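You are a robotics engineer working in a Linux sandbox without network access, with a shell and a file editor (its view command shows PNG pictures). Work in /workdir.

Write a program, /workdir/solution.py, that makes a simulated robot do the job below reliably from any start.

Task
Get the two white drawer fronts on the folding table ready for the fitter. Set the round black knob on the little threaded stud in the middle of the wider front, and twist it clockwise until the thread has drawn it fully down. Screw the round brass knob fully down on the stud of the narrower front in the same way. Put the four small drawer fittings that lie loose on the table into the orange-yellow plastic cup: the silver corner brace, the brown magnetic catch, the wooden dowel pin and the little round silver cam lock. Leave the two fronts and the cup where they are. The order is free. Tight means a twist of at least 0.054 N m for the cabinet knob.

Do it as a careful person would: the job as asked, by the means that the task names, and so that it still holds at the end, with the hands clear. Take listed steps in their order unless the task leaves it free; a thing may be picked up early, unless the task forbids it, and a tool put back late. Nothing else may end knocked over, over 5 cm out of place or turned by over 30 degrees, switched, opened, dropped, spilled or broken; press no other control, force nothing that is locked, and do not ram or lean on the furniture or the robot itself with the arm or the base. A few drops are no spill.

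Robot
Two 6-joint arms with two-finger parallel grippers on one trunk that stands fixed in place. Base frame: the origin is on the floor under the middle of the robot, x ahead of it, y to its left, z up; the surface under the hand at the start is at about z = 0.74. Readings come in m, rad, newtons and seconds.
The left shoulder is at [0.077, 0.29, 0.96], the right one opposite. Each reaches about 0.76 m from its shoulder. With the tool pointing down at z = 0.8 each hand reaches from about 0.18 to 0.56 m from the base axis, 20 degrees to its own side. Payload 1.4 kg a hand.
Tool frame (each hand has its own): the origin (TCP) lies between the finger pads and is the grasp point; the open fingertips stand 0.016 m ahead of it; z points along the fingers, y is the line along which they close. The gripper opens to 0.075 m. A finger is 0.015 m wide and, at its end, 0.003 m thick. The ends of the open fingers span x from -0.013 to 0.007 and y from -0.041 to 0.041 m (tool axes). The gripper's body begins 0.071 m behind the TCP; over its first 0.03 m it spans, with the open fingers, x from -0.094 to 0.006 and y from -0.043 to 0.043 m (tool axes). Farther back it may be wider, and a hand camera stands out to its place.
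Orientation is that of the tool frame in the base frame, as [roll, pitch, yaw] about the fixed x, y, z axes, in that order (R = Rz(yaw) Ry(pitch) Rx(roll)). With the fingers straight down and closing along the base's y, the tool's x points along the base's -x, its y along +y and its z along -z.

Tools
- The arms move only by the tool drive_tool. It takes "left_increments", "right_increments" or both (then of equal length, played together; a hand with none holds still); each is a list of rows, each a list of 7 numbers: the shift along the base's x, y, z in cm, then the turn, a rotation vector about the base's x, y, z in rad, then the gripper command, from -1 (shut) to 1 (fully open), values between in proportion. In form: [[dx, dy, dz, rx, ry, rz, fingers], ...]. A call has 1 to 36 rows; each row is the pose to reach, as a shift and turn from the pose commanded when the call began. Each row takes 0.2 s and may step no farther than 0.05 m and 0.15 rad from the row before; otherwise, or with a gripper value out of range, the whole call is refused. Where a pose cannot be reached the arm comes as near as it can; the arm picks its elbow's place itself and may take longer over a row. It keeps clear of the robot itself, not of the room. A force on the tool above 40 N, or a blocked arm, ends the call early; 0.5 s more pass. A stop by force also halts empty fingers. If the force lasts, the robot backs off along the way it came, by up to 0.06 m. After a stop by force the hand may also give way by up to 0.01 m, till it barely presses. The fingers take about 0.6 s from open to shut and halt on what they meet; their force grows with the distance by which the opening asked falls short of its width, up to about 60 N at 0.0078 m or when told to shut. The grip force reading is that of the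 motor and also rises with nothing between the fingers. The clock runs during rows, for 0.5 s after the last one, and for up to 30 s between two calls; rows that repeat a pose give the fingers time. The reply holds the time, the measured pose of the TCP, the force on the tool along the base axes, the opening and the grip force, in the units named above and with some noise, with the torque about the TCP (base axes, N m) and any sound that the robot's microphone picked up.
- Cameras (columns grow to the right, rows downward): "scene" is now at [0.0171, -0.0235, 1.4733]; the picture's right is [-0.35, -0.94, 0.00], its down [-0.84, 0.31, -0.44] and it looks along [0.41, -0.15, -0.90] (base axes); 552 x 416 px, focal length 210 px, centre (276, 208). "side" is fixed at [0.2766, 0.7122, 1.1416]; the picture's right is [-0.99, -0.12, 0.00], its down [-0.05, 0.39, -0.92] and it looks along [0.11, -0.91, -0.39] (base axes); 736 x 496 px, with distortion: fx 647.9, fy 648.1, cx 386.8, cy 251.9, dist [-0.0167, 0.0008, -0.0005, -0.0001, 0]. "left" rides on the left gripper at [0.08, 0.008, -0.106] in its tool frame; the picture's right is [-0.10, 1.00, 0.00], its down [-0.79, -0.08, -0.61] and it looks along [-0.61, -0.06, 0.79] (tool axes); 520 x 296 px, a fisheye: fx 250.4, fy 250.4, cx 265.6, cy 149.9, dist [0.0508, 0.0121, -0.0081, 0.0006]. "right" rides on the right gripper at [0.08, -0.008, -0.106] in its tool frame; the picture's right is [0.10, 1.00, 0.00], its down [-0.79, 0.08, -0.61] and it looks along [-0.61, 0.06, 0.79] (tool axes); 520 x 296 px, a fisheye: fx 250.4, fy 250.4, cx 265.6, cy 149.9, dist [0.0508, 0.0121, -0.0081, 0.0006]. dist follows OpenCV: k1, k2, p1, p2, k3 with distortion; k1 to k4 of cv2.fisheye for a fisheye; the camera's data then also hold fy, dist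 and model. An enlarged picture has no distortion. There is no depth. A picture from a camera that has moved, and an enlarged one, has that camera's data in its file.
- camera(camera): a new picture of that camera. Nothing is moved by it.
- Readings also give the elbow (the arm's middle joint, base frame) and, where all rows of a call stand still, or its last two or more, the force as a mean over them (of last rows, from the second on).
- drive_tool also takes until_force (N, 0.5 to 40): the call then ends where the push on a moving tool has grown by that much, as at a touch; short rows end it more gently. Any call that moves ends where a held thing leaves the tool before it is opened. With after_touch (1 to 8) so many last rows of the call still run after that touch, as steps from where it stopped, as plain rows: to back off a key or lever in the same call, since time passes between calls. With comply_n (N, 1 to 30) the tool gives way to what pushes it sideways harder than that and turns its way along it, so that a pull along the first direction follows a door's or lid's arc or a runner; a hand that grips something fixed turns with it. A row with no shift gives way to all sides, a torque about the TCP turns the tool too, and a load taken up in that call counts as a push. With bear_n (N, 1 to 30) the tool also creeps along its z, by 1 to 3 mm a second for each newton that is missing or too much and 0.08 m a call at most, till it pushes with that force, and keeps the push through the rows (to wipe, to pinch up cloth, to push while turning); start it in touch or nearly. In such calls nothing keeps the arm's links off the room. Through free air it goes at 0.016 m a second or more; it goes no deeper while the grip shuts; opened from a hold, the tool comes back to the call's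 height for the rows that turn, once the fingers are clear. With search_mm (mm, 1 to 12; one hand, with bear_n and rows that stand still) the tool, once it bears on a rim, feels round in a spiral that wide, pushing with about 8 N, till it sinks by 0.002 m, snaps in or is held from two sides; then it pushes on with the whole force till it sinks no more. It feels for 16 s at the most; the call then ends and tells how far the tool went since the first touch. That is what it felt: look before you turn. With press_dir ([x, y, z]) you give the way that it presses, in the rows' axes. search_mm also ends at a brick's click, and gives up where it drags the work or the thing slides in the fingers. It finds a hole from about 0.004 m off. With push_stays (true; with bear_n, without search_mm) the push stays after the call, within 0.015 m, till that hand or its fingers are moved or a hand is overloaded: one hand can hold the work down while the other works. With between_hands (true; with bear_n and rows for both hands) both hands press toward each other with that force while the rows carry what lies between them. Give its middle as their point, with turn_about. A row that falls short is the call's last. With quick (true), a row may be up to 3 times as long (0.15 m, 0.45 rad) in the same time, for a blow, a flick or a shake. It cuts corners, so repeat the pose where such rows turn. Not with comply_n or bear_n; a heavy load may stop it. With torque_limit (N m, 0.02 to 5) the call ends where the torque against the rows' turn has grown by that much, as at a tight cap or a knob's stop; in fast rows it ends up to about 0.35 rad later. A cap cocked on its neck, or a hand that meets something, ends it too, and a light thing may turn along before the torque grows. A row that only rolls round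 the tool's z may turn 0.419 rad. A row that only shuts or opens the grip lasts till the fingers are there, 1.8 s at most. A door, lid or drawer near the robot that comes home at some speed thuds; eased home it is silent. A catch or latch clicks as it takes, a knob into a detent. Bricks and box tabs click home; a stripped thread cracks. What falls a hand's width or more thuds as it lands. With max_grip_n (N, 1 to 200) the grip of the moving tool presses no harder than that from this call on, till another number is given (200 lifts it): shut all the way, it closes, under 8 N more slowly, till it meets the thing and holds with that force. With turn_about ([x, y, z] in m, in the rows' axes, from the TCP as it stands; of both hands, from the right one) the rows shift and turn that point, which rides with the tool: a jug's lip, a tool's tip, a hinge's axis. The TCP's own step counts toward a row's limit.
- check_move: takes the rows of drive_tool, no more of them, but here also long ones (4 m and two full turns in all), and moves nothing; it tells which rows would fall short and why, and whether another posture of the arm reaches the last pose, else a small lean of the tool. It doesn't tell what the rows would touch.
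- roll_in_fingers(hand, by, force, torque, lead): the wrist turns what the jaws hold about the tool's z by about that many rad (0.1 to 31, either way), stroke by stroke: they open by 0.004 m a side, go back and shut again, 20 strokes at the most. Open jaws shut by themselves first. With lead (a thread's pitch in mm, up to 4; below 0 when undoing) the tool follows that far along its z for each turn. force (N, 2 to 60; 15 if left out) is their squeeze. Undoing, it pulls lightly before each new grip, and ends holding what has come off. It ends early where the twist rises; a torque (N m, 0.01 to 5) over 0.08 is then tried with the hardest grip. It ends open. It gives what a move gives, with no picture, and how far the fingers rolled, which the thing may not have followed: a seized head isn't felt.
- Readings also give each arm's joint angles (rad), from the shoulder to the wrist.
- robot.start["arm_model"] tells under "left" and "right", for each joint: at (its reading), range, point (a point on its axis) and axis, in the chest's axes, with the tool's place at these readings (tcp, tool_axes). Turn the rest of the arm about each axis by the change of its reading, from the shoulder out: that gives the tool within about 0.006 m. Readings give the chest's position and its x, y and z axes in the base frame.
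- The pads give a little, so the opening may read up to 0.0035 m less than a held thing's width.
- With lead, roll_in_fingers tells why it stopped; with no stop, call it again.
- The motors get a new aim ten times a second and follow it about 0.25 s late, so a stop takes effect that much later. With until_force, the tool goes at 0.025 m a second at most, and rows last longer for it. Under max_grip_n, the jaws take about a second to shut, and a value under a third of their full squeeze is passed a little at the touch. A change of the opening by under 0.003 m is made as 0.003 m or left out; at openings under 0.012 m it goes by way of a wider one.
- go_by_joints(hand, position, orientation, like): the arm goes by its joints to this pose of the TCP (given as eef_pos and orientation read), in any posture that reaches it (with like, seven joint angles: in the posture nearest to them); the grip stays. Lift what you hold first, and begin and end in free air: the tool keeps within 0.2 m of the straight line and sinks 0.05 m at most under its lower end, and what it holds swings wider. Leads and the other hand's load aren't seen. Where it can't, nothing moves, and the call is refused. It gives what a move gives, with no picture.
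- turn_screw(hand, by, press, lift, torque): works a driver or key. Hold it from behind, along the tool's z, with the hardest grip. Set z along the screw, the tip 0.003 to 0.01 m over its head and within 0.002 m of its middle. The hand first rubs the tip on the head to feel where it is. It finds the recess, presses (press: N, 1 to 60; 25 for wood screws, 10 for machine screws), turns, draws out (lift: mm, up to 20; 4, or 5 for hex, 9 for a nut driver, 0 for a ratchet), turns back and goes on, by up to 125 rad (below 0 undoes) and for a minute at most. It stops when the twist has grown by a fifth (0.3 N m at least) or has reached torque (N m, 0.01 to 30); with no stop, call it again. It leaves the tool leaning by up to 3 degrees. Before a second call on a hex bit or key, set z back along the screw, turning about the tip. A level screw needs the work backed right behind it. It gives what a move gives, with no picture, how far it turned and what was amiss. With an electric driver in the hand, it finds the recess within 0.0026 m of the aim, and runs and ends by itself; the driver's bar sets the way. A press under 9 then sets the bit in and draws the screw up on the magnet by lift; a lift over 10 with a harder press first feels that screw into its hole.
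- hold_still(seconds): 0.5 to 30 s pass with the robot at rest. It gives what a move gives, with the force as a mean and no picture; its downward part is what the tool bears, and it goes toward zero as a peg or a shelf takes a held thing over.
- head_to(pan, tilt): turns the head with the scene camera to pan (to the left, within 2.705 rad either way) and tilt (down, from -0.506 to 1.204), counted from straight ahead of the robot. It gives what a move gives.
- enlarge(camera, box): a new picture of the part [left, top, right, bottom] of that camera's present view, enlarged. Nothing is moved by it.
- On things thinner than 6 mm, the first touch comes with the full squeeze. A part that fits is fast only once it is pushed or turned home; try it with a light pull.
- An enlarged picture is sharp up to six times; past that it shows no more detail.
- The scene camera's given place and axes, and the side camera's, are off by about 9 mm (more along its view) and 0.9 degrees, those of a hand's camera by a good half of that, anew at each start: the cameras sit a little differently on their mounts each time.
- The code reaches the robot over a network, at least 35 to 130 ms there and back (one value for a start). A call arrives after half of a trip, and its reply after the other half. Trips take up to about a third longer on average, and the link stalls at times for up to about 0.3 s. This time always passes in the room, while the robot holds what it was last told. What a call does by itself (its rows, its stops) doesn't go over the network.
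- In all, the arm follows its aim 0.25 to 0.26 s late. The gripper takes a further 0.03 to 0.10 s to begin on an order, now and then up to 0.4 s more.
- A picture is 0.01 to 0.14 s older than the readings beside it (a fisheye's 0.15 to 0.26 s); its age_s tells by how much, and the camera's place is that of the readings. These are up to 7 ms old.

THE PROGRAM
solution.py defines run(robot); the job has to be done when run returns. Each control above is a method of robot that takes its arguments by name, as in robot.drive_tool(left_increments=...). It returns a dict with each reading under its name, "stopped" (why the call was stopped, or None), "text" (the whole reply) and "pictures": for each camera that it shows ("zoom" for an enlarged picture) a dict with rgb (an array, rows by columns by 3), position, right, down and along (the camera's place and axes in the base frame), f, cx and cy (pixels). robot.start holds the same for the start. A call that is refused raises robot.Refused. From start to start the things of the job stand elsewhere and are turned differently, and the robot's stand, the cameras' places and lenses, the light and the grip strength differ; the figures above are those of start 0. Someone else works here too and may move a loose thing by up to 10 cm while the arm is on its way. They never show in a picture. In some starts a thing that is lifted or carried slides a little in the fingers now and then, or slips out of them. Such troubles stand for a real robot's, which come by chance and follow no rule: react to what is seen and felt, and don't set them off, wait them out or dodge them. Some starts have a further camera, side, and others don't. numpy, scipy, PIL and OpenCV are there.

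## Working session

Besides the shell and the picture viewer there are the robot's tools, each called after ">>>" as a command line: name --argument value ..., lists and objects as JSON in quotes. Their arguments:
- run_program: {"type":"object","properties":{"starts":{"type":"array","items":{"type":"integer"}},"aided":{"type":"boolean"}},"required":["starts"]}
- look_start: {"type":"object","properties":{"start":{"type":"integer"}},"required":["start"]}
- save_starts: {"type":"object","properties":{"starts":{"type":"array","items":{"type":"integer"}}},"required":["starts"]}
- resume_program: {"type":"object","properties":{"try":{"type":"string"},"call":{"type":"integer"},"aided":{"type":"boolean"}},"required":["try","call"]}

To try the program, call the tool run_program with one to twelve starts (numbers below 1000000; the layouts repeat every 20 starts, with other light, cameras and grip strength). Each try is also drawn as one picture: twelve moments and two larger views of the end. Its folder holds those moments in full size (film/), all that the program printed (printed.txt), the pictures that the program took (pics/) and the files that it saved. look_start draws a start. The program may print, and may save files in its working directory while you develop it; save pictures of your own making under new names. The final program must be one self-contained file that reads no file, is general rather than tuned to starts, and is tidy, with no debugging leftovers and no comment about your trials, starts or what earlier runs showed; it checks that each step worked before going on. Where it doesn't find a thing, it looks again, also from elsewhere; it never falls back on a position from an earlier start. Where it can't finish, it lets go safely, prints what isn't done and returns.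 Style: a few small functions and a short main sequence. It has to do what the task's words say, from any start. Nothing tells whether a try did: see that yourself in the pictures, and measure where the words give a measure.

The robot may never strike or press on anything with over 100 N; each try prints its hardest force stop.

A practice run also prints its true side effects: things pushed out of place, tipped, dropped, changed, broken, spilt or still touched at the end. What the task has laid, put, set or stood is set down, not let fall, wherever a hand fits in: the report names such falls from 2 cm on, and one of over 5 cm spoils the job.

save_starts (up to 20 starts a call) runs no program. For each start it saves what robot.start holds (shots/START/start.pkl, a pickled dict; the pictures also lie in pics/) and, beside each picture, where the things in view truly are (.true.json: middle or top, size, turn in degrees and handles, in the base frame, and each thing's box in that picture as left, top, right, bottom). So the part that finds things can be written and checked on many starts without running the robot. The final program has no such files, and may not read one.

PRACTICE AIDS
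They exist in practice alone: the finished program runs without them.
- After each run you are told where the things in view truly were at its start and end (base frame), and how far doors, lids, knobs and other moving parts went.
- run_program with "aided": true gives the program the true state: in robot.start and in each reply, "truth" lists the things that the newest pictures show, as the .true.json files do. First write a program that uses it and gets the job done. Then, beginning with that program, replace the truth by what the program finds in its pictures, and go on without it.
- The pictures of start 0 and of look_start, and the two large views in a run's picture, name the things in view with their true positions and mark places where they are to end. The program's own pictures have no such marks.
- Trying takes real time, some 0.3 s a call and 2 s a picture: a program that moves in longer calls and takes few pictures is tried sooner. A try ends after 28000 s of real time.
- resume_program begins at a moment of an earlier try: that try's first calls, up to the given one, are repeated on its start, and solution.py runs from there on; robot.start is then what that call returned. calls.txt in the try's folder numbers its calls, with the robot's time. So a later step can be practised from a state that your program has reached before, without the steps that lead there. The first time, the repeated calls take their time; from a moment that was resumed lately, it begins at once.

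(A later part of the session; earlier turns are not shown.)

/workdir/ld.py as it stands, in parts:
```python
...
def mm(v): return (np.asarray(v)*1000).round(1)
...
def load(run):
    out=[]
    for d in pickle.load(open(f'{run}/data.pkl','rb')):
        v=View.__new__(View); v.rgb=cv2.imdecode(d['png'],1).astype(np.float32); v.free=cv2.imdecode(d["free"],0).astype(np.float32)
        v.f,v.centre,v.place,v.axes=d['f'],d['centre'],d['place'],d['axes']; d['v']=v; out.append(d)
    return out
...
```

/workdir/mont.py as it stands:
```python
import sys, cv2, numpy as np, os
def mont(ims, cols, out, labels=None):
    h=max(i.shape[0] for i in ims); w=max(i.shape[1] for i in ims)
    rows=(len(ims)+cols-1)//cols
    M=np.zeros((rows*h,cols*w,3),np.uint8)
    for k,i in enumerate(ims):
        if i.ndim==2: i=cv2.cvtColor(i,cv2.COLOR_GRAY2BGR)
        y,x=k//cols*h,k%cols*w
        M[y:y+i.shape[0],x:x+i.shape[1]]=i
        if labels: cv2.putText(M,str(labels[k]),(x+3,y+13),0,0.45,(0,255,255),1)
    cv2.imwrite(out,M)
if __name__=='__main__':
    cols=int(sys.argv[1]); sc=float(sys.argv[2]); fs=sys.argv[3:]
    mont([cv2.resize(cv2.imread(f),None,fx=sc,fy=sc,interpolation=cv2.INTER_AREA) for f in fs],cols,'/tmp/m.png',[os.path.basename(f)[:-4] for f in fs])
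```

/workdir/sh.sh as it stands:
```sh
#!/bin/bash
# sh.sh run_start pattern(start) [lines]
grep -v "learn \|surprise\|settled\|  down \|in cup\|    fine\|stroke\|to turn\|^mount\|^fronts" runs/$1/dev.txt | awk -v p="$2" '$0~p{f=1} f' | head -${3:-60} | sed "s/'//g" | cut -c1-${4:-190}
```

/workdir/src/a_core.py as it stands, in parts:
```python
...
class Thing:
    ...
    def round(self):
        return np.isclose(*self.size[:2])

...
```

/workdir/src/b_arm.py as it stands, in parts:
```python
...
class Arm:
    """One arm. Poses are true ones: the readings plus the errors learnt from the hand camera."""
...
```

>>> run_program --starts '[191,192,184,194,196,199,181,187,190,193,195,180]' --aided true

```text
start 191: the program ran to its end; ended at 993 s after 569 calls; force stops 0; side effects: corner brace was let fall 3 cm into its place; magnetic catch was let fall 3 cm into its place; picture: runs/021_start191/film.png
truly, at the start (base frame, m): deep drawer front middle [0.51, -0.11, 0.749], turned 90.0 degrees; small drawer front middle [0.5, 0.19, 0.749], turned 90.0 degrees; corner brace middle [0.64, -0.15, 0.746], turned 0.0 degrees; parts cup middle [0.66, 0.04, 0.77], turned 0.0 degrees; magnetic catch middle [0.64, -0.08, 0.746], turned 0.0 degrees; dowel pin middle [0.63, 0.16, 0.745], turned 0.0 degrees; cam lock middle [0.63, 0.23, 0.746], turned 0.0 degrees; cabinet knob middle [0.37, 0.13, 0.754], turned 0.0 degrees; cabinet knob middle [0.37, -0.05, 0.754], turned 0.0 degrees
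truly, at the end (base frame, m): deep drawer front middle [0.51, -0.109, 0.749], turned 87.0 degrees; small drawer front middle [0.51, 0.198, 0.749], turned 88.0 degrees; corner brace middle [0.665, 0.059, 0.752], turned 13.0 degrees; parts cup middle [0.66, 0.04, 0.77], turned 0.0 degrees; magnetic catch middle [0.656, 0.041, 0.752], turned 6.0 degrees; dowel pin middle [0.673, 0.029, 0.749], turned 0.0 degrees; cam lock middle [0.654, 0.013, 0.752], turned -143.0 degrees; cabinet knob middle [0.51, 0.198, 0.774], turned 115.0 degrees
truly, parts that move: heat pump remote power button slides from 0 (shut) to 3 (open) mm: -0 at the start, -0 to -0 on the way, -0 at the end; heat pump remote warmer button slides from 0 (shut) to 3 (open) mm: -0 at the start, -0 to -0 on the way, -0 at the end; heat pump remote cooler button slides from 0 (shut) to 3 (open) mm: -0 at the start, -0 to -0 on the way, -0 at the end
Done.

start 192: the program ran to its end; ended at 763 s after 429 calls; force stops 0; side effects: corner brace was let fall 4 cm into its place; picture: runs/021_start192/film.png
truly, at the start (base frame, m): deep drawer front middle [0.51, -0.11, 0.749], turned 90.0 degrees; small drawer front middle [0.5, 0.19, 0.749], turned 90.0 degrees; corner brace middle [0.64, -0.15, 0.746], turned 0.0 degrees; parts cup middle [0.66, 0.04, 0.77], turned 0.0 degrees; magnetic catch middle [0.64, -0.08, 0.746], turned 0.0 degrees; dowel pin middle [0.63, 0.16, 0.745], turned 0.0 degrees; cam lock middle [0.63, 0.23, 0.746], turned 0.0 degrees; cabinet knob middle [0.37, 0.13, 0.754], turned 0.0 degrees; cabinet knob middle [0.37, -0.05, 0.754], turned 0.0 degrees
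truly, at the end (base frame, m): deep drawer front middle [0.503, -0.111, 0.749], turned 88.0 degrees; small drawer front middle [0.496, 0.197, 0.749], turned 87.0 degrees; corner brace middle [0.656, 0.019, 0.75], turned -11.0 degrees; parts cup middle [0.66, 0.041, 0.77], turned 0.0 degrees; magnetic catch middle [0.654, 0.056, 0.75], turned 30.0 degrees; dowel pin middle [0.668, 0.034, 0.749], turned -20.0 degrees; cam lock middle [0.685, 0.056, 0.75], turned -64.0 degrees; cabinet knob middle [0.496, 0.197, 0.774], turned 114.0 degrees
truly, parts that move: heat pump remote power button slides from 0 (shut) to 3 (open) mm: -0 at the start, -0 to -0 on the way, -0 at the end; heat pump remote warmer button slides from 0 (shut) to 3 (open) mm: -0 at the start, -0 to -0 on the way, -0 at the end; middle nail slides from 0 (shut) to 26 (open) mm: 0 at the start, 0 to 0 on the way, 0 at the end; heat pump remote cooler button slides from 0 (shut) to 3 (open) mm: -0 at the start, -0 to -0 on the way, -0 at the end
Done.

start 184: the program ran to its end; ended at 925 s after 485 calls; force stops 0; side effects: none; picture: runs/021_start184/film.png
truly, at the start (base frame, m): deep drawer front middle [0.46, -0.26, 0.749], turned 90.0 degrees; small drawer front middle [0.45, 0.04, 0.749], turned 90.0 degrees; corner brace middle [0.59, -0.3, 0.746], turned 0.0 degrees; parts cup middle [0.61, -0.11, 0.77], turned 0.0 degrees; magnetic catch middle [0.59, -0.23, 0.746], turned 0.0 degrees; dowel pin middle [0.58, 0.01, 0.745], turned 0.0 degrees; cam lock middle [0.58, 0.08, 0.746], turned 0.0 degrees; cabinet knob middle [0.32, -0.2, 0.754], turned 0.0 degrees; cabinet knob middle [0.32, -0.02, 0.754], turned 0.0 degrees
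truly, at the end (base frame, m): deep drawer front middle [0.461, -0.259, 0.749], turned 88.0 degrees; small drawer front middle [0.454, 0.041, 0.749], turned 84.0 degrees; corner brace middle [0.623, -0.104, 0.763], turned 15.0 degrees; parts cup middle [0.612, -0.109, 0.77], turned 0.0 degrees; magnetic catch middle [0.616, -0.092, 0.752], turned 18.0 degrees; dowel pin middle [0.609, -0.114, 0.749], turned 18.0 degrees; cam lock middle [0.641, -0.113, 0.751], turned 101.0 degrees; cabinet knob middle [0.461, -0.259, 0.774], turned 84.0 degrees
truly, parts that move: left nail slides from 0 (shut) to 26 (open) mm: 0 at the start, 0 to 0 on the way, 0 at the end; heat pump remote power button slides from 0 (shut) to 3 (open) mm: -0 at the start, -0 to -0 on the way, -0 at the end; right nail slides from 0 (shut) to 26 (open) mm: 0 at the start, 0 to 0 on the way, 0 at the end
dowel: the dowel is not where it was
Done.

start 194: the program ran to its end; ended at 825 s after 439 calls; force stops 0; side effects: none; picture: runs/021_start194/film.png
truly, at the start (base frame, m): deep drawer front middle [0.46, -0.26, 0.749], turned 90.0 degrees; small drawer front middle [0.45, 0.04, 0.749], turned 90.0 degrees; corner brace middle [0.59, -0.3, 0.746], turned 0.0 degrees; parts cup middle [0.61, -0.11, 0.77], turned 0.0 degrees; magnetic catch middle [0.59, -0.23, 0.746], turned 0.0 degrees; dowel pin middle [0.58, 0.01, 0.745], turned 0.0 degrees; cam lock middle [0.58, 0.08, 0.746], turned 0.0 degrees; cabinet knob middle [0.32, -0.02, 0.754], turned 0.0 degrees; cabinet knob middle [0.32, -0.2, 0.754], turned 0.0 degrees
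truly, at the end (base frame, m): deep drawer front middle [0.459, -0.259, 0.749], turned 86.0 degrees; small drawer front middle [0.452, 0.042, 0.749], turned 86.0 degrees; corner brace middle [0.641, -0.104, 0.759], turned 2.0 degrees; parts cup middle [0.623, -0.108, 0.77], turned 2.0 degrees; magnetic catch middle [0.625, -0.095, 0.75], turned 43.0 degrees; dowel pin middle [0.6, -0.1, 0.749], turned 68.0 degrees; cam lock middle [0.639, -0.121, 0.752], turned 57.0 degrees; cabinet knob middle [0.459, -0.259, 0.774], turned 83.0 degrees
truly, parts that move: middle nail slides from 0 (shut) to 26 (open) mm: 0 at the start, 0 to 0 on the way, 0 at the end; heat pump remote power button slides from 0 (shut) to 3 (open) mm: -0 at the start, -0 to -0 on the way, -0 at the end; heat pump remote warmer button slides from 0 (shut) to 3 (open) mm: -0 at the start, -0 to -0 on the way, -0 at the end; heat pump remote cooler button slides from 0 (shut) to 3 (open) mm: -0 at the start, -0 to -0 on the way, -0 at the end
Done.

start 196: the program ran to its end; ended at 779 s after 434 calls; force stops 0; side effects: none; picture: runs/021_start196/film.png
truly, at the start (base frame, m): deep drawer front middle [0.36, -0.26, 0.749], turned 90.0 degrees; small drawer front middle [0.35, 0.04, 0.749], turned 90.0 degrees; corner brace middle [0.49, -0.3, 0.746], turned 0.0 degrees; parts cup middle [0.51, -0.11, 0.77], turned 0.0 degrees; magnetic catch middle [0.49, -0.23, 0.746], turned 0.0 degrees; dowel pin middle [0.48, 0.01, 0.745], turned 0.0 degrees; cam lock middle [0.48, 0.08, 0.746], turned 0.0 degrees; cabinet knob middle [0.22, -0.02, 0.754], turned 0.0 degrees; cabinet knob middle [0.22, -0.2, 0.754], turned 0.0 degrees
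truly, at the end (base frame, m): deep drawer front middle [0.361, -0.258, 0.749], turned 87.0 degrees; small drawer front middle [0.357, 0.043, 0.749], turned 86.0 degrees; corner brace middle [0.522, -0.113, 0.75], turned 9.0 degrees; parts cup middle [0.512, -0.112, 0.77], turned 0.0 degrees; magnetic catch middle [0.502, -0.1, 0.752], turned 16.0 degrees; dowel pin middle [0.504, -0.137, 0.748], turned -21.0 degrees; cam lock middle [0.534, -0.134, 0.751], turned -30.0 degrees; cabinet knob middle [0.361, -0.258, 0.774], turned 24.0 degrees; claw hammer middle [0.57, -0.516, 0.754], turned 12.0 degrees; sash brush middle [0.441, -0.8, 0.748], turned 0.0 degrees
truly, parts that move: heat pump remote power button slides from 0 (shut) to 3 (open) mm: -0 at the start, -0 to -0 on the way, -0 at the end; heat pump remote warmer button slides from 0 (shut) to 3 (open) mm: -0 at the start, -0 to -0 on the way, -0 at the end; heat pump remote cooler button slides from 0 (shut) to 3 (open) mm: -0 at the start, -0 to -0 on the way, -0 at the end
Done.

start 199: the program ran to its end; ended at 988 s after 550 calls; force stops 0; side effects: none; picture: runs/021_start199/film.png
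truly, at the start (base frame, m): deep drawer front middle [0.36, -0.26, 0.749], turned 90.0 degrees; small drawer front middle [0.35, 0.04, 0.749], turned 90.0 degrees; corner brace middle [0.49, -0.3, 0.746], turned 0.0 degrees; parts cup middle [0.51, -0.11, 0.77], turned 0.0 degrees; magnetic catch middle [0.49, -0.23, 0.746], turned 0.0 degrees; dowel pin middle [0.48, 0.01, 0.745], turned 0.0 degrees; cam lock middle [0.48, 0.08, 0.746], turned 0.0 degrees; cabinet knob middle [0.22, -0.02, 0.754], turned 0.0 degrees; cabinet knob middle [0.22, -0.2, 0.754], turned 0.0 degrees
truly, at the end (base frame, m): deep drawer front middle [0.36, -0.26, 0.749], turned 88.0 degrees; small drawer front middle [0.345, 0.04, 0.749], turned 88.0 degrees; corner brace middle [0.521, -0.105, 0.76], turned -5.0 degrees; parts cup middle [0.514, -0.114, 0.77], turned 0.0 degrees; magnetic catch middle [0.5, -0.102, 0.754], turned 35.0 degrees; dowel pin middle [0.526, -0.126, 0.749], turned -41.0 degrees; cam lock middle [0.533, -0.133, 0.76], turned -16.0 degrees; cabinet knob middle [0.36, -0.26, 0.774], turned 26.0 degrees; claw hammer middle [0.57, -0.516, 0.754], turned 12.0 degrees; sash brush middle [0.441, -0.8, 0.748], turned 0.0 degrees
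truly, parts that move: heat pump remote power button slides from 0 (shut) to 3 (open) mm: -0 at the start, -0 to -0 on the way, -0 at the end; heat pump remote warmer button slides from 0 (shut) to 3 (open) mm: -0 at the start, -0 to -0 on the way, -0 at the end
black knob: it is not in the fingers
black knob: row 1 steps farther than a row can; nothing moved
Done.

start 181: the program ran to its end; ended at 817 s after 453 calls; force stops 0; side effects: none; picture: runs/021_start181/film.png
truly, at the start (base frame, m): deep drawer front middle [0.46, -0.11, 0.749], turned 90.0 degrees; small drawer front middle [0.45, 0.19, 0.749], turned 90.0 degrees; corner brace middle [0.59, -0.15, 0.746], turned 0.0 degrees; parts cup middle [0.61, 0.04, 0.77], turned 0.0 degrees; magnetic catch middle [0.59, -0.08, 0.746], turned 0.0 degrees; dowel pin middle [0.58, 0.16, 0.745], turned 0.0 degrees; cam lock middle [0.58, 0.23, 0.746], turned 0.0 degrees; cabinet knob middle [0.32, 0.13, 0.754], turned 0.0 degrees; cabinet knob middle [0.32, -0.05, 0.754], turned 0.0 degrees
truly, at the end (base frame, m): deep drawer front middle [0.462, -0.109, 0.749], turned 86.0 degrees; small drawer front middle [0.454, 0.192, 0.749], turned 86.0 degrees; corner brace middle [0.626, 0.048, 0.763], turned 30.0 degrees; parts cup middle [0.61, 0.04, 0.77], turned 0.0 degrees; magnetic catch middle [0.617, 0.05, 0.75], turned 30.0 degrees; dowel pin middle [0.613, 0.018, 0.749], turned -12.0 degrees; cam lock middle [0.625, 0.028, 0.75], turned -15.0 degrees; cabinet knob middle [0.454, 0.192, 0.774], turned 118.0 degrees; sash brush middle [0.541, -0.65, 0.748], turned 0.0 degrees; cabinet knob middle [0.462, -0.109, 0.774], turned 80.0 degrees
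truly, parts that move: left nail slides from 0 (shut) to 26 (open) mm: 0 at the start, 0 to 0 on the way, 0 at the end; heat pump remote power button slides from 0 (shut) to 3 (open) mm: -0 at the start, -0 to -0 on the way, -0 at the end; heat pump remote warmer button slides from 0 (shut) to 3 (open) mm: -0 at the start, -0 to -0 on the way, -0 at the end; heat pump remote cooler button slides from 0 (shut) to 3 (open) mm: -0 at the start, -0 to -0 on the way, -0 at the end
Done.

start 187: the program ran to its end; ended at 792 s after 425 calls; force stops 0; side effects: none; picture: runs/021_start187/film.png
truly, at the start (base frame, m): deep drawer front middle [0.41, -0.26, 0.749], turned 90.0 degrees; small drawer front middle [0.4, 0.04, 0.749], turned 90.0 degrees; corner brace middle [0.54, -0.3, 0.746], turned 0.0 degrees; parts cup middle [0.56, -0.11, 0.77], turned 0.0 degrees; magnetic catch middle [0.54, -0.23, 0.746], turned 0.0 degrees; dowel pin middle [0.53, 0.01, 0.745], turned 0.0 degrees; cam lock middle [0.53, 0.08, 0.746], turned 0.0 degrees; cabinet knob middle [0.27, -0.02, 0.754], turned 0.0 degrees; cabinet knob middle [0.27, -0.2, 0.754], turned 0.0 degrees
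truly, at the end (base frame, m): deep drawer front middle [0.412, -0.256, 0.749], turned 87.0 degrees; small drawer front middle [0.407, 0.042, 0.749], turned 88.0 degrees; corner brace middle [0.581, -0.106, 0.758], turned 8.0 degrees; parts cup middle [0.562, -0.11, 0.77], turned 0.0 degrees; magnetic catch middle [0.567, -0.094, 0.752], turned 19.0 degrees; dowel pin middle [0.559, -0.128, 0.749], turned 35.0 degrees; cam lock middle [0.585, -0.123, 0.75], turned 2.0 degrees; cabinet knob middle [0.412, -0.256, 0.774], turned 81.0 degrees; claw hammer middle [0.62, -0.516, 0.754], turned 12.0 degrees
truly, parts that move: heat pump remote power button slides from 0 (shut) to 3 (open) mm: -0 at the start, -0 to -0 on the way, -0 at the end
Done.

start 190: the program ran to its end; ended at 883 s after 500 calls; force stops 0; side effects: none; picture: runs/021_start190/film.png
truly, at the start (base frame, m): deep drawer front middle [0.41, -0.21, 0.749], turned 90.0 degrees; small drawer front middle [0.4, 0.09, 0.749], turned 90.0 degrees; corner brace middle [0.54, -0.25, 0.746], turned 0.0 degrees; parts cup middle [0.56, -0.06, 0.77], turned 0.0 degrees; magnetic catch middle [0.54, -0.18, 0.746], turned 0.0 degrees; dowel pin middle [0.53, 0.06, 0.745], turned 0.0 degrees; cam lock middle [0.53, 0.13, 0.746], turned 0.0 degrees; cabinet knob middle [0.27, 0.03, 0.754], turned 0.0 degrees; cabinet knob middle [0.27, -0.15, 0.754], turned 0.0 degrees
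truly, at the end (base frame, m): deep drawer front middle [0.412, -0.207, 0.749], turned 89.0 degrees; small drawer front middle [0.413, 0.101, 0.749], turned 87.0 degrees; corner brace middle [0.575, -0.047, 0.763], turned 26.0 degrees; parts cup middle [0.561, -0.06, 0.77], turned 0.0 degrees; magnetic catch middle [0.56, -0.043, 0.75], turned 9.0 degrees; dowel pin middle [0.547, -0.071, 0.749], turned -5.0 degrees; cam lock middle [0.588, -0.07, 0.752], turned -83.0 degrees; cabinet knob middle [0.412, -0.207, 0.774], turned 82.0 degrees; claw hammer middle [0.62, -0.466, 0.754], turned 12.0 degrees; sash brush middle [0.491, -0.75, 0.748], turned 0.0 degrees
truly, parts that move: heat pump remote power button slides from 0 (shut) to 3 (open) mm: -0 at the start, -0 to -0 on the way, -0 at the end; heat pump remote warmer button slides from 0 (shut) to 3 (open) mm: -0 at the start, -0 to -0 on the way, -0 at the end; heat pump remote cooler button slides from 0 (shut) to 3 (open) mm: -0 at the start, -0 to -0 on the way, -0 at the end
Done.

start 193: the program ran to its end; ended at 793 s after 453 calls; force stops 0; side effects: none; picture: runs/021_start193/film.png
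truly, at the start (base frame, m): deep drawer front middle [0.46, -0.21, 0.749], turned 90.0 degrees; small drawer front middle [0.45, 0.09, 0.749], turned 90.0 degrees; corner brace middle [0.59, -0.25, 0.746], turned 0.0 degrees; parts cup middle [0.61, -0.06, 0.77], turned 0.0 degrees; magnetic catch middle [0.59, -0.18, 0.746], turned 0.0 degrees; dowel pin middle [0.58, 0.06, 0.745], turned 0.0 degrees; cam lock middle [0.58, 0.13, 0.746], turned 0.0 degrees; cabinet knob middle [0.32, 0.03, 0.754], turned 0.0 degrees; cabinet knob middle [0.32, -0.15, 0.754], turned 0.0 degrees
truly, at the end (base frame, m): deep drawer front middle [0.46, -0.21, 0.749], turned 90.0 degrees; small drawer front middle [0.448, 0.095, 0.749], turned 86.0 degrees; corner brace middle [0.618, -0.054, 0.757], turned 9.0 degrees; parts cup middle [0.61, -0.06, 0.77], turned 0.0 degrees; magnetic catch middle [0.605, -0.04, 0.752], turned 24.0 degrees; dowel pin middle [0.619, -0.075, 0.749], turned -27.0 degrees; cam lock middle [0.629, -0.081, 0.76], turned -7.0 degrees; cabinet knob middle [0.46, -0.21, 0.774], turned 86.0 degrees
truly, parts that move: middle nail slides from 0 (shut) to 26 (open) mm: 0 at the start, 0 to 0 on the way, 0 at the end; heat pump remote power button slides from 0 (shut) to 3 (open) mm: -0 at the start, -0 to -0 on the way, -0 at the end; heat pump remote warmer button slides from 0 (shut) to 3 (open) mm: -0 at the start, -0 to -0 on the way, -0 at the end; heat pump remote cooler button slides from 0 (shut) to 3 (open) mm: -0 at the start, -0 to -0 on the way, -0 at the end
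Done.

start 195: the program ran to its end; ended at 790 s after 434 calls; force stops 0; side effects: none; picture: runs/021_start195/film.png
truly, at the start (base frame, m): deep drawer front middle [0.46, -0.16, 0.749], turned 90.0 degrees; small drawer front middle [0.45, 0.14, 0.749], turned 90.0 degrees; corner brace middle [0.59, -0.2, 0.746], turned 0.0 degrees; parts cup middle [0.61, -0.01, 0.77], turned 0.0 degrees; magnetic catch middle [0.59, -0.13, 0.746], turned 0.0 degrees; dowel pin middle [0.58, 0.11, 0.745], turned 0.0 degrees; cam lock middle [0.58, 0.18, 0.746], turned 0.0 degrees; cabinet knob middle [0.32, 0.08, 0.754], turned 0.0 degrees; cabinet knob middle [0.32, -0.1, 0.754], turned 0.0 degrees
truly, at the end (base frame, m): deep drawer front middle [0.459, -0.159, 0.749], turned 87.0 degrees; small drawer front middle [0.447, 0.142, 0.749], turned 86.0 degrees; corner brace middle [0.617, -0.008, 0.75], turned 35.0 degrees; parts cup middle [0.611, -0.01, 0.77], turned 0.0 degrees; magnetic catch middle [0.606, 0.012, 0.752], turned 12.0 degrees; dowel pin middle [0.617, -0.031, 0.749], turned -1.0 degrees; cam lock middle [0.63, -0.031, 0.76], turned 2.0 degrees; cabinet knob middle [0.459, -0.159, 0.774], turned 82.0 degrees; cabinet knob middle [0.447, 0.142, 0.774], turned 118.0 degrees; sash brush middle [0.541, -0.7, 0.748], turned 0.0 degrees
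truly, parts that move: heat pump remote power button slides from 0 (shut) to 3 (open) mm: -0 at the start, -0 to -0 on the way, -0 at the end; heat pump remote warmer button slides from 0 (shut) to 3 (open) mm: -0 at the start, -0 to -0 on the way, -0 at the end; heat pump remote cooler button slides from 0 (shut) to 3 (open) mm: -0 at the start, -0 to -0 on the way, -0 at the end; left nail slides from 0 (shut) to 26 (open) mm: 0 at the start, 0 to 0 on the way, 0 at the end
Done.

start 180: the program ran to its end; ended at 808 s after 422 calls; force stops 0; side effects: none; picture: runs/021_start180/film.png
truly, at the start (base frame, m): deep drawer front middle [0.41, -0.16, 0.749], turned 90.0 degrees; small drawer front middle [0.4, 0.14, 0.749], turned 90.0 degrees; corner brace middle [0.54, -0.2, 0.746], turned 0.0 degrees; parts cup middle [0.56, -0.01, 0.77], turned 0.0 degrees; magnetic catch middle [0.54, -0.13, 0.746], turned 0.0 degrees; dowel pin middle [0.53, 0.11, 0.745], turned 0.0 degrees; cam lock middle [0.53, 0.18, 0.746], turned 0.0 degrees; cabinet knob middle [0.27, 0.08, 0.754], turned 0.0 degrees; cabinet knob middle [0.27, -0.1, 0.754], turned 0.0 degrees
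truly, at the end (base frame, m): deep drawer front middle [0.407, -0.156, 0.749], turned 88.0 degrees; small drawer front middle [0.397, 0.146, 0.749], turned 88.0 degrees; corner brace middle [0.57, 0.004, 0.763], turned 31.0 degrees; parts cup middle [0.56, -0.01, 0.77], turned 0.0 degrees; magnetic catch middle [0.562, 0.007, 0.75], turned 12.0 degrees; dowel pin middle [0.569, -0.024, 0.749], turned -29.0 degrees; cam lock middle [0.577, -0.024, 0.76], turned -15.0 degrees; cabinet knob middle [0.407, -0.156, 0.774], turned 79.0 degrees; cabinet knob middle [0.397, 0.146, 0.774], turned 122.0 degrees; sash brush middle [0.491, -0.7, 0.748], turned 0.0 degrees; claw hammer middle [0.62, -0.416, 0.754], turned 12.0 degrees
truly, parts that move: heat pump remote power button slides from 0 (shut) to 3 (open) mm: -0 at the start, -0 to -0 on the way, -0 at the end; heat pump remote warmer button slides from 0 (shut) to 3 (open) mm: -0 at the start, -0 to -0 on the way, -0 at the end; heat pump remote cooler button slides from 0 (shut) to 3 (open) mm: -0 at the start, -0 to -0 on the way, -0 at the end; left nail slides from 0 (shut) to 26 (open) mm: 0 at the start, 0 to 0 on the way, 0 at the end
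Done.
```

```bash
cd /workdir; for d in runs/021_*; do echo -n "$d: "; awk '/^== /{if(last)print last; last=""} /gap /{last=$0} END{print last}' $d/dev.txt | sed -E "s/.*gap (\S+) foot.*\('cabine', (\[[^]]*\]), [^,]*, ([^,]*), ([^)]*)\).*/gap \1 \2 tilt \3 foot \4/" | tr '\n' ';'; echo " rest:$(grep -c '  rest ' $d/dev.txt)"; done; grep -h "    rest " runs/021_*/dev.txt | awk '{print $2}' | sort -n | awk '{a[NR]=$1} END{print NR,a[1],a[int(NR/2)],a[int(NR*.9)],a[NR]}'
```

```text
runs/021_start180: gap 0.7 [0.407, -0.156, 0.774] tilt 0 foot 0.759;gap 0.3 [0.397, 0.146, 0.774] tilt 0 foot 0.759; rest:1
runs/021_start181: gap 1.2 [0.462, -0.109, 0.774] tilt 0 foot 0.759;gap 0.7 [0.454, 0.192, 0.774] tilt 0 foot 0.759; rest:1
runs/021_start184: gap 0.7 [0.461, -0.259, 0.774] tilt 0 foot 0.759;gap 0.6 [0.454, 0.041, 0.774] tilt 0 foot 0.759; rest:2
runs/021_start187: gap 1.1 [0.412, -0.256, 0.774] tilt 0 foot 0.759;gap 0.5 [0.407, 0.042, 0.774] tilt 0 foot 0.759; rest:2
runs/021_start190: gap 0.4 [0.412, -0.207, 0.774] tilt 0 foot 0.759;gap 0.4 [0.413, 0.101, 0.774] tilt 0 foot 0.759; rest:0
runs/021_start191: gap 0.6 [0.51, -0.109, 0.774] tilt 0 foot 0.759;gap -0.1 [0.51, 0.198, 0.774] tilt 0 foot 0.759; rest:1
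runs/021_start192: gap 0.7 [0.503, -0.111, 0.774] tilt 0 foot 0.759;gap 1.4 [0.496, 0.197, 0.774] tilt 0 foot 0.759; rest:3
runs/021_start193: gap 0.5 [0.46, -0.21, 0.774] tilt 0 foot 0.759;gap 0.7 [0.448, 0.095, 0.774] tilt 0 foot 0.759; rest:0
runs/021_start194: gap 1.0 [0.459, -0.259, 0.774] tilt 0 foot 0.759;gap 0.6 [0.452, 0.042, 0.774] tilt 0 foot 0.759; rest:0
runs/021_start195: gap 0.9 [0.459, -0.159, 0.774] tilt 0 foot 0.759;gap 0.3 [0.447, 0.142, 0.774] tilt 0 foot 0.759; rest:0
runs/021_start196: gap 1.2 [0.361, -0.258, 0.774] tilt 0 foot 0.759;gap 0.5 [0.357, 0.043, 0.774] tilt 0 foot 0.759; rest:2
runs/021_start199: gap 0.8 [0.345, 0.04, 0.774] tilt 0 foot 0.759;gap 1.2 [0.36, -0.26, 0.774] tilt 0 foot 0.759; rest:0
12 0.004 0.005 0.01 0.012
```

```bash
cd /workdir && ./sh.sh 021_start199 "== black" 60 200 | grep -v "found [dcb][oaur]\|rest"; grep -h "release lean" runs/021_start19[12]/dev.txt; grep -h -B2 -A1 "^   # .*parts" runs/021_start192/dev.txt | cut -c1-250
```

```text
== black knob 201 653 349.5
  grasp right [ 220.  -202.1  770. ] z [0. 0.] y [-56.9   7.    0. ] 46.0 tilt 0.0
   spot black knob 0.95 [-1.1  0.6] 0.0
   spot black knob 0.94 [ 0.5 -0. ] 0.0
   round black knob [ 0.1  0.5 -1.4] [-0.2  0.1] 0.98
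   spot black knob 0.94 [0. 0.] 0.0
   round black knob [-0.1 -0.  -0.2] [-0.1  0.7] 0.97
  gripped # 231 t 377.0 tcp [ 216.9 -202.8  809.3] z [-0.3 -0.2] j6 -0.644 F [-0.1 -0.7  0.2] T [-0.02 -0.07  0.01] w 0.0 0.1
TROUBLE black knob it is not in the fingers 231
  found black knob [(0.73, 220, -201, 740, 0, *), (0.41, 225, -207, 740, 0, t180), (0.35, 228, -206, 740, 247, t68), (0.33, 134, -420, 740, 329, t68)]
== black knob 241 768 385.4
  look black knob [(0.67, 221, -202, 740, 0, 0), (0.37, 220, -201, 740, 188, 68), (0.32, 220, -202, 740, 184, 102), (0.29, 222, -200, 740, 0, 180)]
    # 263 [(cabine, [0.22, -0.2, 0.754], 0.0, 0, 0.74)]
  grasp right [ 220.7 -201.7  770. ] z [0. 0.] y [-56.9   7.    0. ] 60.0 tilt 0.0
   spot black knob 0.95 [-1.1  0. ] 0.0
   spot black knob 0.94 [0. 0.] 0.0
   round black knob [ 0.   0.8 -1.4] [-1.1  0. ] 0.98
TROUBLE black knob row 1 steps farther than a row can; nothing moved 271
  found black knob [(0.74, 219, -203, 740, 0, *), (0.39, 223, -207, 740, 0, t180), (0.35, 226, -207, 740, 248, t68), (0.28, 690, -478, 740, 253, t68)]
== brass knob 281 930 470.6
  grasp left [219.  -21.9 770. ] z [0. 0.] y [56.6  9.1  0. ] 46.0 tilt 0.0
   spot brass knob 0.9 [-1.9 -3.1] 0.0
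   spot brass knob 0.85 [ 0.6 -1.2] 0.0
   round brass knob [0.  1.6 2.3] [-0.1  0. ] 0.92
   spot brass knob 0.79 [1.  0.7] 0.0
   round brass knob [-0.1 -0.6 -0.9] [-0.6  0.6] 0.98
  gripped # 313 t 552.9 tcp [218.3 -24.1 771.4] z [-0.2  0.2] j6 -0.232 F [-1.3  2.2  2.6] T [-0.01 -0.05  0.  ] w 0.0306 22.7
  swings [ 1.8 -1.8]
  stud [348.1  40.1 759.1] # 323 [(small , [0.35, 0.04, 0.749], 90.0, 0, 0.74), (cabine, [0.348, 0.041, 0.804], 142.0, 1, 0.789)]
   spot stud 0.54 [-0.3 -1. ] 0.0
   spot brass knob 0.53 [-0.5  1.2] 0.0
   round brass knob [-0.4 -0.2 -0.2] [0.1 0. ] 1.0
  in hand [-0.3  0.8 30.2] [-0.  -0.1] tcp [347.2  40.1 819. ]
   spot brass knob 0.53 [-0.1  0.9] 0.0
   round brass knob [-0.4  0.2  0.1] [ 0.1 -0. ] 1.0
  in hand [-0.3  0.7 29.9] [ 0.  -0.1] tcp [347.8  38.2 801.7]
  over [-0.6 -0.3 12.7] # 330 [(small , [0.35, 0.04, 0.749], 90.0, 0, 0.74), (cabine, [0.349, 0.04, 0.787], 142.0, 1, 0.772)]
  pressed # 335 [(small , [0.351, 0.039, 0.75], 90.0, 0, 0.74), (cabine, [0.351, 0.039, 0.782], 142.0, 1, 0.768)]
  pressed # 335 t 587.0 tcp [350.2  38.  798.6] z [ 0.3 -0.2] j6 1.717 F [-0.2 -0.9  2. ] T [ 0.26  0.34 -0.05] w 0.0306 22.6
  turned # 339 [(small , [0.346, 0.04, 0.749], 90.0, 0, 0.74), (cabine, [0.346, 0.04, 0.78], -58.0, 0, 0.765)]
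  turned # 339 t 598.2 tcp [344.7  36.7 796.4] z [ 0.1 -0.5] j6 -1.545 F [ 2.3 -3.  -0.7] T [0.01 0.1  0.07] w 0.0306 22.8
   spot brass knob 0.85 [2.  1.8] 0.0
   round brass knob [-1.3 -1.   2. ] [-0.1  0.4] 0.98
  gap 6.0 foot [344.9  39.1 765. ] front [344.3  38.3 740. ] 89.7 # 346 [(small , [0.346, 0.04, 0.749], 90.0, 0, 0.74), (cabine, [0.346, 0.04, 0.78], -58.0, 0, 0.765)]
  gripped # 349 t 615.3 tcp [345.1  40.4 793. ] z [-0.1 -0.6] j6 1.709 F [ 0.9 -1.7  1. ] T [ 0.1  -0.05  0.02] w 0.0306 25.6
   spot brass knob 0.86 [0.8 0.2] 0.0
   round brass knob [ 0.   0.  -0.3] [-0.1  0.7] 0.98
  gap 3.9 foot [344.4  39.1 762.7] front [343.8  38.9 739.8] 89.6 # 359 [(small , [0.346, 0.041, 0.749], 90.0, 0, 0.74), (cabine, [0.346, 0.041, 0.777], 98.0, 0, 0.763)]
  release lean 48.0 low 17.0 cup [664.4  30.8 743.8] [663.5  34.9 740. ] room 6.6
  release lean 48.0 low 23.0 cup [664.4  31.  743.8] [663.5  34.9 740. ] room 7.3
  release lean 56.0 low 34.0 cup [667.4  36.  742.8] [663.5  34.9 740. ] room 9.6
  release lean 56.0 low 34.0 cup [665.3  34.7 744.9] [663.5  34.9 740. ] room 6.5
  release lean 48.0 low 23.0 cup [668.5  47.7 746.3] [667.   49.1 740. ] room 10.1
  release lean 48.0 low 23.0 cup [667.9  47.3 746.1] [667.   49.1 740. ] room 7.1
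  release lean 56.0 low 29.0 cup [669.2  50.6 743.6] [667.   49.1 740. ] room 7.0
  release lean 56.0 low 34.0 cup [664.3  48.2 748.2] [667.   49.1 740. ] room 6.7
  in cup [1. 0. 5.] # 66 t 126.0 tcp [675.2  44.1 793.2] z [ 39.5 -16.5] j6 -0.026 F [-4.3  1.5  2. ] T [0.02 0.03 0.05] w 0.0081 41.1
  in cup [1.  0.3 0.3] # 67 t 127.2 tcp [675.2  44.4 788.5] z [ 39.4 -16.5] j6 -0.028 F [ 5.5 -3.9  0.4] T [0.04 0.1  0.04] w 0.0081 40.6
   # 69 [('parts ', [0.66, 0.04, 0.77], 0.0, 0, 0.74), ('dowel ', [0.67, 0.031, 0.771], -23.0, 13, 0.762)]
== cam lock 72 286 133.1
--
  in cup [0.3 1.2 2.6] # 105 t 185.2 tcp [673.9  45.  788.2] z [ 39.2 -16.2] j6 -0.028 F [ 0.4 -0.6  1.7] T [0.04 0.05 0.06] w 0.0139 21.5
  in cup [0.6 1.2 0. ] # 106 t 186.3 tcp [674.3  45.  785.6] z [ 39.2 -16.3] j6 -0.028 F [-1.5  1.1  1.9] T [0.03 0.04 0.04] w 0.0139 21.5
   # 108 [('parts ', [0.66, 0.04, 0.77], 0.0, 0, 0.74), ('dowel ', [0.672, 0.03, 0.749], -23.0, 0, 0.744), ('cam lo', [0.674, 0.03, 0.772], -16.0, 18, 0.764)]
== catch 111 368 192.3
--
  in cup [-0.  -0.3  2.5] # 167 t 282.4 tcp [659.9  51.7 800.5] z [41.2 23.7] j6 0.068 F [0.5 0.4 1.3] T [-0.01  0.08 -0.04] w 0.0152 22.3
  in cup [-0.7 -0.6 -3.6] # 168 t 283.5 tcp [659.2  51.3 794.3] z [41.  23.5] j6 0.068 F [-2.1 -1.3  0.9] T [ 0.02  0.05 -0.06] w 0.0152 22.0
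   # 170 [('parts ', [0.66, 0.04, 0.77], 0.0, 0, 0.74), ('magnet', [0.655, 0.046, 0.781], 30.0, 16, 0.769), ('dowel ', [0.671, 0.029, 0.749], -24.0, 0, 0.744), ('cam lo', [0.685, 0.055, 0.75], -64.0, 180, 0.744)]
== brace 172 510 287.9
--
  in cup [0.7 0.7 5.9] # 202 t 331.8 tcp [662.5  46.4 804. ] z [41.3 23.8] j6 0.063 F [-2.  -0.5  1.5] T [-0.03  0.09 -0.02] w 0.0152 21.5
  in cup [0.2 0.1 1.2] # 203 t 333.0 tcp [662.   45.8 799.3] z [41.2 23.8] j6 0.063 F [-1.   0.7  1.2] T [-0.01  0.07 -0.02] w 0.0152 21.1
   # 205 [('corner', [0.667, 0.047, 0.79], 30.0, 20, 0.777), ('parts ', [0.66, 0.041, 0.77], 0.0, 0, 0.74), ('magnet', [0.655, 0.056, 0.75], 30.0, 180, 0.744), ('dowel ', [0.667, 0.032, 0.749], -18.0, 0, 0.744), ('cam lo', [0.685, 0.056, 0.75], -64.0
== black knob 207 588 337.2
```

```bash
cd /workdir && awk '/== black/{f=1} f' runs/021_start199/dev.txt | grep -v "learn\|surprise\|found" | head -24 | cut -c1-200; sed -n '218,232p;263,273p' runs/021_start199/calls.txt | tr '\n' ';'; cat > t_x.py <<'EOF'
from ld import *
import types
D=load('runs/021_start199')
r=types.SimpleNamespace(start=pickle.load(open('runs/021_start199/start.pkl','rb'))); a=Arm(r,'right')
print(a.model['range'].T)
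for d in D:
    if d['tag']=='black knob':
        m=d['meta']; print(d['n'],m['q'],mm(m['pose'][0]),m['F'])
EOF
python3 t_x.py
```

```text
== black knob 201 653 349.5
  grasp right [ 220.  -202.1  770. ] z [0. 0.] y [-56.9   7.    0. ] 46.0 tilt 0.0
   spot black knob 0.95 [-1.1  0.6] 0.0
   spot black knob 0.94 [ 0.5 -0. ] 0.0
   round black knob [ 0.1  0.5 -1.4] [-0.2  0.1] 0.98
    settled 9 [-2.  -1.2 40.6] [-1.5  3.2  1.8]
   spot black knob 0.94 [0. 0.] 0.0
   round black knob [-0.1 -0.  -0.2] [-0.1  0.7] 0.97
    settled 9 [-2.1 -1.4 41.1] [-1.5  3.2  1.8]
  gripped # 231 t 377.0 tcp [ 216.9 -202.8  809.3] z [-0.3 -0.2] j6 -0.644 F [-0.1 -0.7  0.2] T [-0.02 -0.07  0.01] w 0.0 0.1
TROUBLE black knob it is not in the fingers 231
fronts [(0.92, 364.7, -267.1, 740.0, 90.0), (0.92, 363.4, -268.9, 740.0, 90.0), (0.91, 365.6, -267.9, 740.0, 89.8), (0.68, 363.3, -249.2, 740.0, 90.2), (0.93, 354.5, 37.4, 740.0, 90.0), (0.92, 354.2, 
== black knob 241 768 385.4
  look black knob [(0.67, 221, -202, 740, 0, 0), (0.37, 220, -201, 740, 188, 68), (0.32, 220, -202, 740, 184, 102), (0.29, 222, -200, 740, 0, 180)]
    # 263 [('cabine', [0.22, -0.2, 0.754], 0.0, 0, 0.74)]
  grasp right [ 220.7 -201.7  770. ] z [0. 0.] y [-56.9   7.    0. ] 60.0 tilt 0.0
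   spot black knob 0.95 [-1.1  0. ] 0.0
   spot black knob 0.94 [0. 0.] 0.0
   round black knob [ 0.   0.8 -1.4] [-1.1  0. ] 0.98
TROUBLE black knob row 1 steps farther than a row can; nothing moved 271
fronts [(0.91, 362.6, -266.7, 740.0, 90.0), (0.9, 362.7, -269.1, 740.0, 89.6), (0.54, 378.5, 36.4, 740.0, 89.2), (0.54, 375.8, 38.1, 740.0, 90.6), (0.92, 353.1, 38.0, 740.0, 89.4), (0.92, 355.3, 38.7,
== brass knob 281 930 470.6
  grasp left [219.  -21.9 770. ] z [0. 0.] y [56.6  9.1  0. ] 46.0 tilt 0.0
   spot brass knob 0.9 [-1.9 -3.1] 0.0
218 365.5 s drive_tool;219 366.6 s hold_still;220 366.6 s enlarge;221 367.5 s drive_tool;222 368.2 s drive_tool;223 369.0 s drive_tool;224 369.7 s drive_tool;225 370.5 s drive_tool;226 371.2 s drive_tool;227 372.0 s drive_tool;228 372.8 s drive_tool;229 373.5 s drive_tool;230 374.3 s drive_tool;231 377.0 s drive_tool;232 378.4 s drive_tool;263 452.6 s enlarge;264 454.9 s drive_tool;265 457.8 s drive_tool;266 458.9 s hold_still;267 458.9 s enlarge;268 460.1 s drive_tool;269 461.2 s hold_still;270 461.2 s enlarge;271 462.1 s drive_tool;272 463.5 s drive_tool;273 464.9 s drive_tool;[[-2.583 -1.536  0.     0.035 -1.536  0.035 -2.059]
 [ 3.019  2.059  0.     3.054  1.536  3.107  2.059]]
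208 [ 0.693  0.042  0.     2.529  0.585  1.566 -0.651] [ 218.7 -202.2  810.7] [ 1.4 -0.7  1.7]
220 [ 0.695  0.045  0.     2.532  0.581  1.566 -0.649] [ 217.6 -202.5  809.3] [1.1 0.  2.5]
270 [ 0.691  0.     0.     2.503  0.654  1.569 -0.649] [ 218.9 -202.4  823.6] [-0.5 -0.3  1.1]
429 [ 0.693  0.068  0.     2.525  0.572  1.564 -0.656] [ 218.2 -201.3  806.4] [ 0.8 -1.   1.4]
441 [ 0.693  0.07   0.     2.525  0.572  1.564 -0.656] [ 218.  -201.4  806.2] [-0.2 -0.9  2. ]
482 [ 0.262  0.37   0.     2.21   0.585  1.559 -1.545] [ 356.9 -261.9  792.6] [ 2.2  0.7 -0.7]
497 [ 0.265  0.377  0.     2.201  0.586  1.574 -1.543] [ 358.7 -263.4  792.7] [ 1.6  0.3 -1.1]
513 [ 0.26   0.384  0.     2.199  0.592  1.567 -1.548] [ 358.1 -263.7  790.9] [ 3.3  1.5 -0.7]
539 [0.093 0.539 0.    1.955 0.672 1.578 0.295] [ 359.1 -264.6  790.4] [ 2.3  0.1 -2.8]
```

```bash
cd /workdir && awk '/== black/{n++} n>=3' runs/021_start199/dev.txt | grep -v "learn\|surprise\|found" | head -16 | cut -c1-200; cp solution.py /tmp/sol_021.py; cat > solution.py <<'EOF'
import numpy as np
from scipy.spatial.transform import Rotation as R
def run(robot):
    s=robot.start; print(s['right_eef_pos'],s['right_orientation'])
    o=robot.drive_tool(right_increments=[[0,0,-1,0,0,0,.2],[0,0,-2,0,0,0,.2],[0,0,-3,0,0,0,.2]]); print(o['text'][:900]); print(o['stopped'])
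    o=robot.check_move(right_increments=[[0,0,-4,0,0,0,.2]]); print({k:v for k,v in o.items() if k!='pictures' and not k.startswith('left')})
    for a in np.arange(-3.2,3.3,.4):
        o=robot.check_move(right_increments=[[0,0,6,0,0,0,.2],[0,0,6,0,0,float(a/2),.2],[0,0,6,0,0,float(a),.2],[0,0,-4,0,0,float(a),.2]]); print(round(a,1),o['text'][:260].replace('\n',' '))
EOF
```

```text
== black knob 399 1258 713.1
  look black knob [(0.62, 220, -202, 740, 0, 0), (0.35, 219, -201, 740, 190, 68), (0.31, 219, -203, 740, 199, 102), (0.3, 221, -200, 740, 0, 180)]
    # 422 [('cabine', [0.22, -0.2, 0.754], 0.0, 0, 0.74)]
  grasp right [ 219.5 -201.9  770. ] z [0. 0.] y [-56.9   6.9   0. ] 46.0 tilt 0.0
   spot black knob 0.96 [-1.1  0.6] 0.0
   spot black knob 0.94 [ 0.5 -0. ] 0.0
   round black knob [-0.   0.9 -1.3] [-0.1  0.1] 0.98
    settled 9 [-0.9 -1.  37.5] [-2.7  7.6  2.3]
   spot black knob 0.95 [0. 0.] 0.0
   round black knob [-0.  0. -0.] [-0.1  0.1] 0.97
    settled 7 [ 1.1 -0.   1.1] [ 0.6 -0.2 -3.7]
  gripped # 450 t 782.4 tcp [ 218.6 -200.9  768.5] z [-0.1 -0.2] j6 -0.651 F [0.3 0.  1.5] T [ 0.02  0.   -0.03] w 0.0306 21.8
  swings [ 1.8 -1.8]
    settled 1 [-0.3  0.5 -1. ] [5.  1.4 0.7]
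  stud [ 358.4 -264.6  758.5] # 458 [('deep d', [0.36, -0.26, 0.749], 90.0, 0, 0.74), ('cabine', [0.359, -0.259, 0.804], 28.0, 0, 0.789)]
   spot stud 0.52 [0.2 0.1] 0.0
```

>>> resume_program --try "021_start199" --call 207 --aided true

```text
start 199: the program ran to its end; ended at 360 s after 19 calls; force stops 0; side effects: none; picture: runs/022_start199/film.png
truly, at the start (base frame, m): deep drawer front middle [0.36, -0.26, 0.749], turned 90.0 degrees; small drawer front middle [0.35, 0.04, 0.749], turned 90.0 degrees; corner brace middle [0.49, -0.3, 0.746], turned 0.0 degrees; parts cup middle [0.51, -0.11, 0.77], turned 0.0 degrees; magnetic catch middle [0.49, -0.23, 0.746], turned 0.0 degrees; dowel pin middle [0.48, 0.01, 0.745], turned 0.0 degrees; cam lock middle [0.48, 0.08, 0.746], turned 0.0 degrees; cabinet knob middle [0.22, -0.02, 0.754], turned 0.0 degrees; cabinet knob middle [0.22, -0.2, 0.754], turned 0.0 degrees
truly, at the end (base frame, m): deep drawer front middle [0.36, -0.26, 0.749], turned 90.0 degrees; small drawer front middle [0.35, 0.04, 0.749], turned 90.0 degrees; corner brace middle [0.521, -0.105, 0.76], turned -5.0 degrees; parts cup middle [0.514, -0.114, 0.77], turned 0.0 degrees; magnetic catch middle [0.5, -0.102, 0.754], turned 35.0 degrees; dowel pin middle [0.526, -0.126, 0.749], turned -41.0 degrees; cam lock middle [0.533, -0.133, 0.76], turned -16.0 degrees; cabinet knob middle [0.22, -0.2, 0.754], turned 0.0 degrees; cabinet knob middle [0.22, -0.02, 0.754], turned 0.0 degrees
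truly, parts that move: heat pump remote power button slides from 0 (shut) to 3 (open) mm: -0 at the start, -0 to -0 on the way, -0 at the end
its end (1 is at the shoulder); short by 0.001 m and 0.122 rad; no clear posture reaches the last pose from here; it does with the tool turned by [0.157, 0.506, 0.0] rad about the base axes)
-2.8 right hand would fall short: row 4 (row 4: the arm would meet the robot's body; short by 0.043 m and 0.0 rad; no clear posture reaches the last pose from here; it does with the tool turned by [-0.035, 0.262, 0.0] rad about the base axes)
-2.4 right hand would fall short: row 4 (row 4: the arm would meet the robot's body; short by 0.032 m and 0.0 rad; another posture of the arm reaches the last pose)
-2.0 every row is in reach
-1.6 every row is in reach
-1.2 every row is in reach
-0.8 every row is in reach
-0.4 every row is in reach
-0.0 right hand would fall short: row 4 (row 4: the arm would meet the robot's body; short by 0.045 m and 0.0 rad; no clear posture reaches the last pose from here; it does with the tool turned by [-0.262, 0.052, 0.0] rad about the base axes)
0.4 right hand would fall short: row 4 (row 4: the arm would meet the robot's body; short by 0.059 m and 0.0 rad; no clear posture reaches the last pose from here; it does with the tool turned by [-0.087, 0.524, 0.0] rad about the base axes)
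0.8 right hand would fall short: row 4 (row 4: the arm would meet the robot's body; short by 0.074 m and 0.0 rad; no clear posture reaches the last pose from here)
1.2 right hand would fall short: row 4 (row 4: the arm would meet the robot's body; short by 0.075 m and 0.0 rad; no clear posture reaches the last pose from here)
1.6 right hand would fall short: row 3, 4 (row 3: joint 6 at its end (1 is at the shoulder); short by 0.002 m and 0.07 rad; no clear posture reaches the last pose from here)
2.0 right hand would fall short: row 3, 4 (row 3: joint 6 at its end (1 is at the shoulder); short by 0.003 m and 0.454 rad; no clear posture reaches the last pose from here)
2.4 right hand would fall short: row 3, 4 (row 3: joint 6 at its end (1 is at the shoulder); short by 0.001 m and 0.873 rad; no clear posture reaches the last pose from here)
2.8 right hand would fall short: row 3, 4 (row 3: joint 6 at its end (1 is at the shoulder); short by 0.003 m and 1.257 rad; no clear posture reaches the last pose from here)
3.2 right hand would fall short: row 2, 3, 4 (row 2: joint 6 at its end (1 is at the shoulder); short by 0.001 m and 0.07 rad; no clear posture reaches the last pose from here; it does with the tool turned by [0.087, 0.524, 0.0] rad about the base axes)
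```

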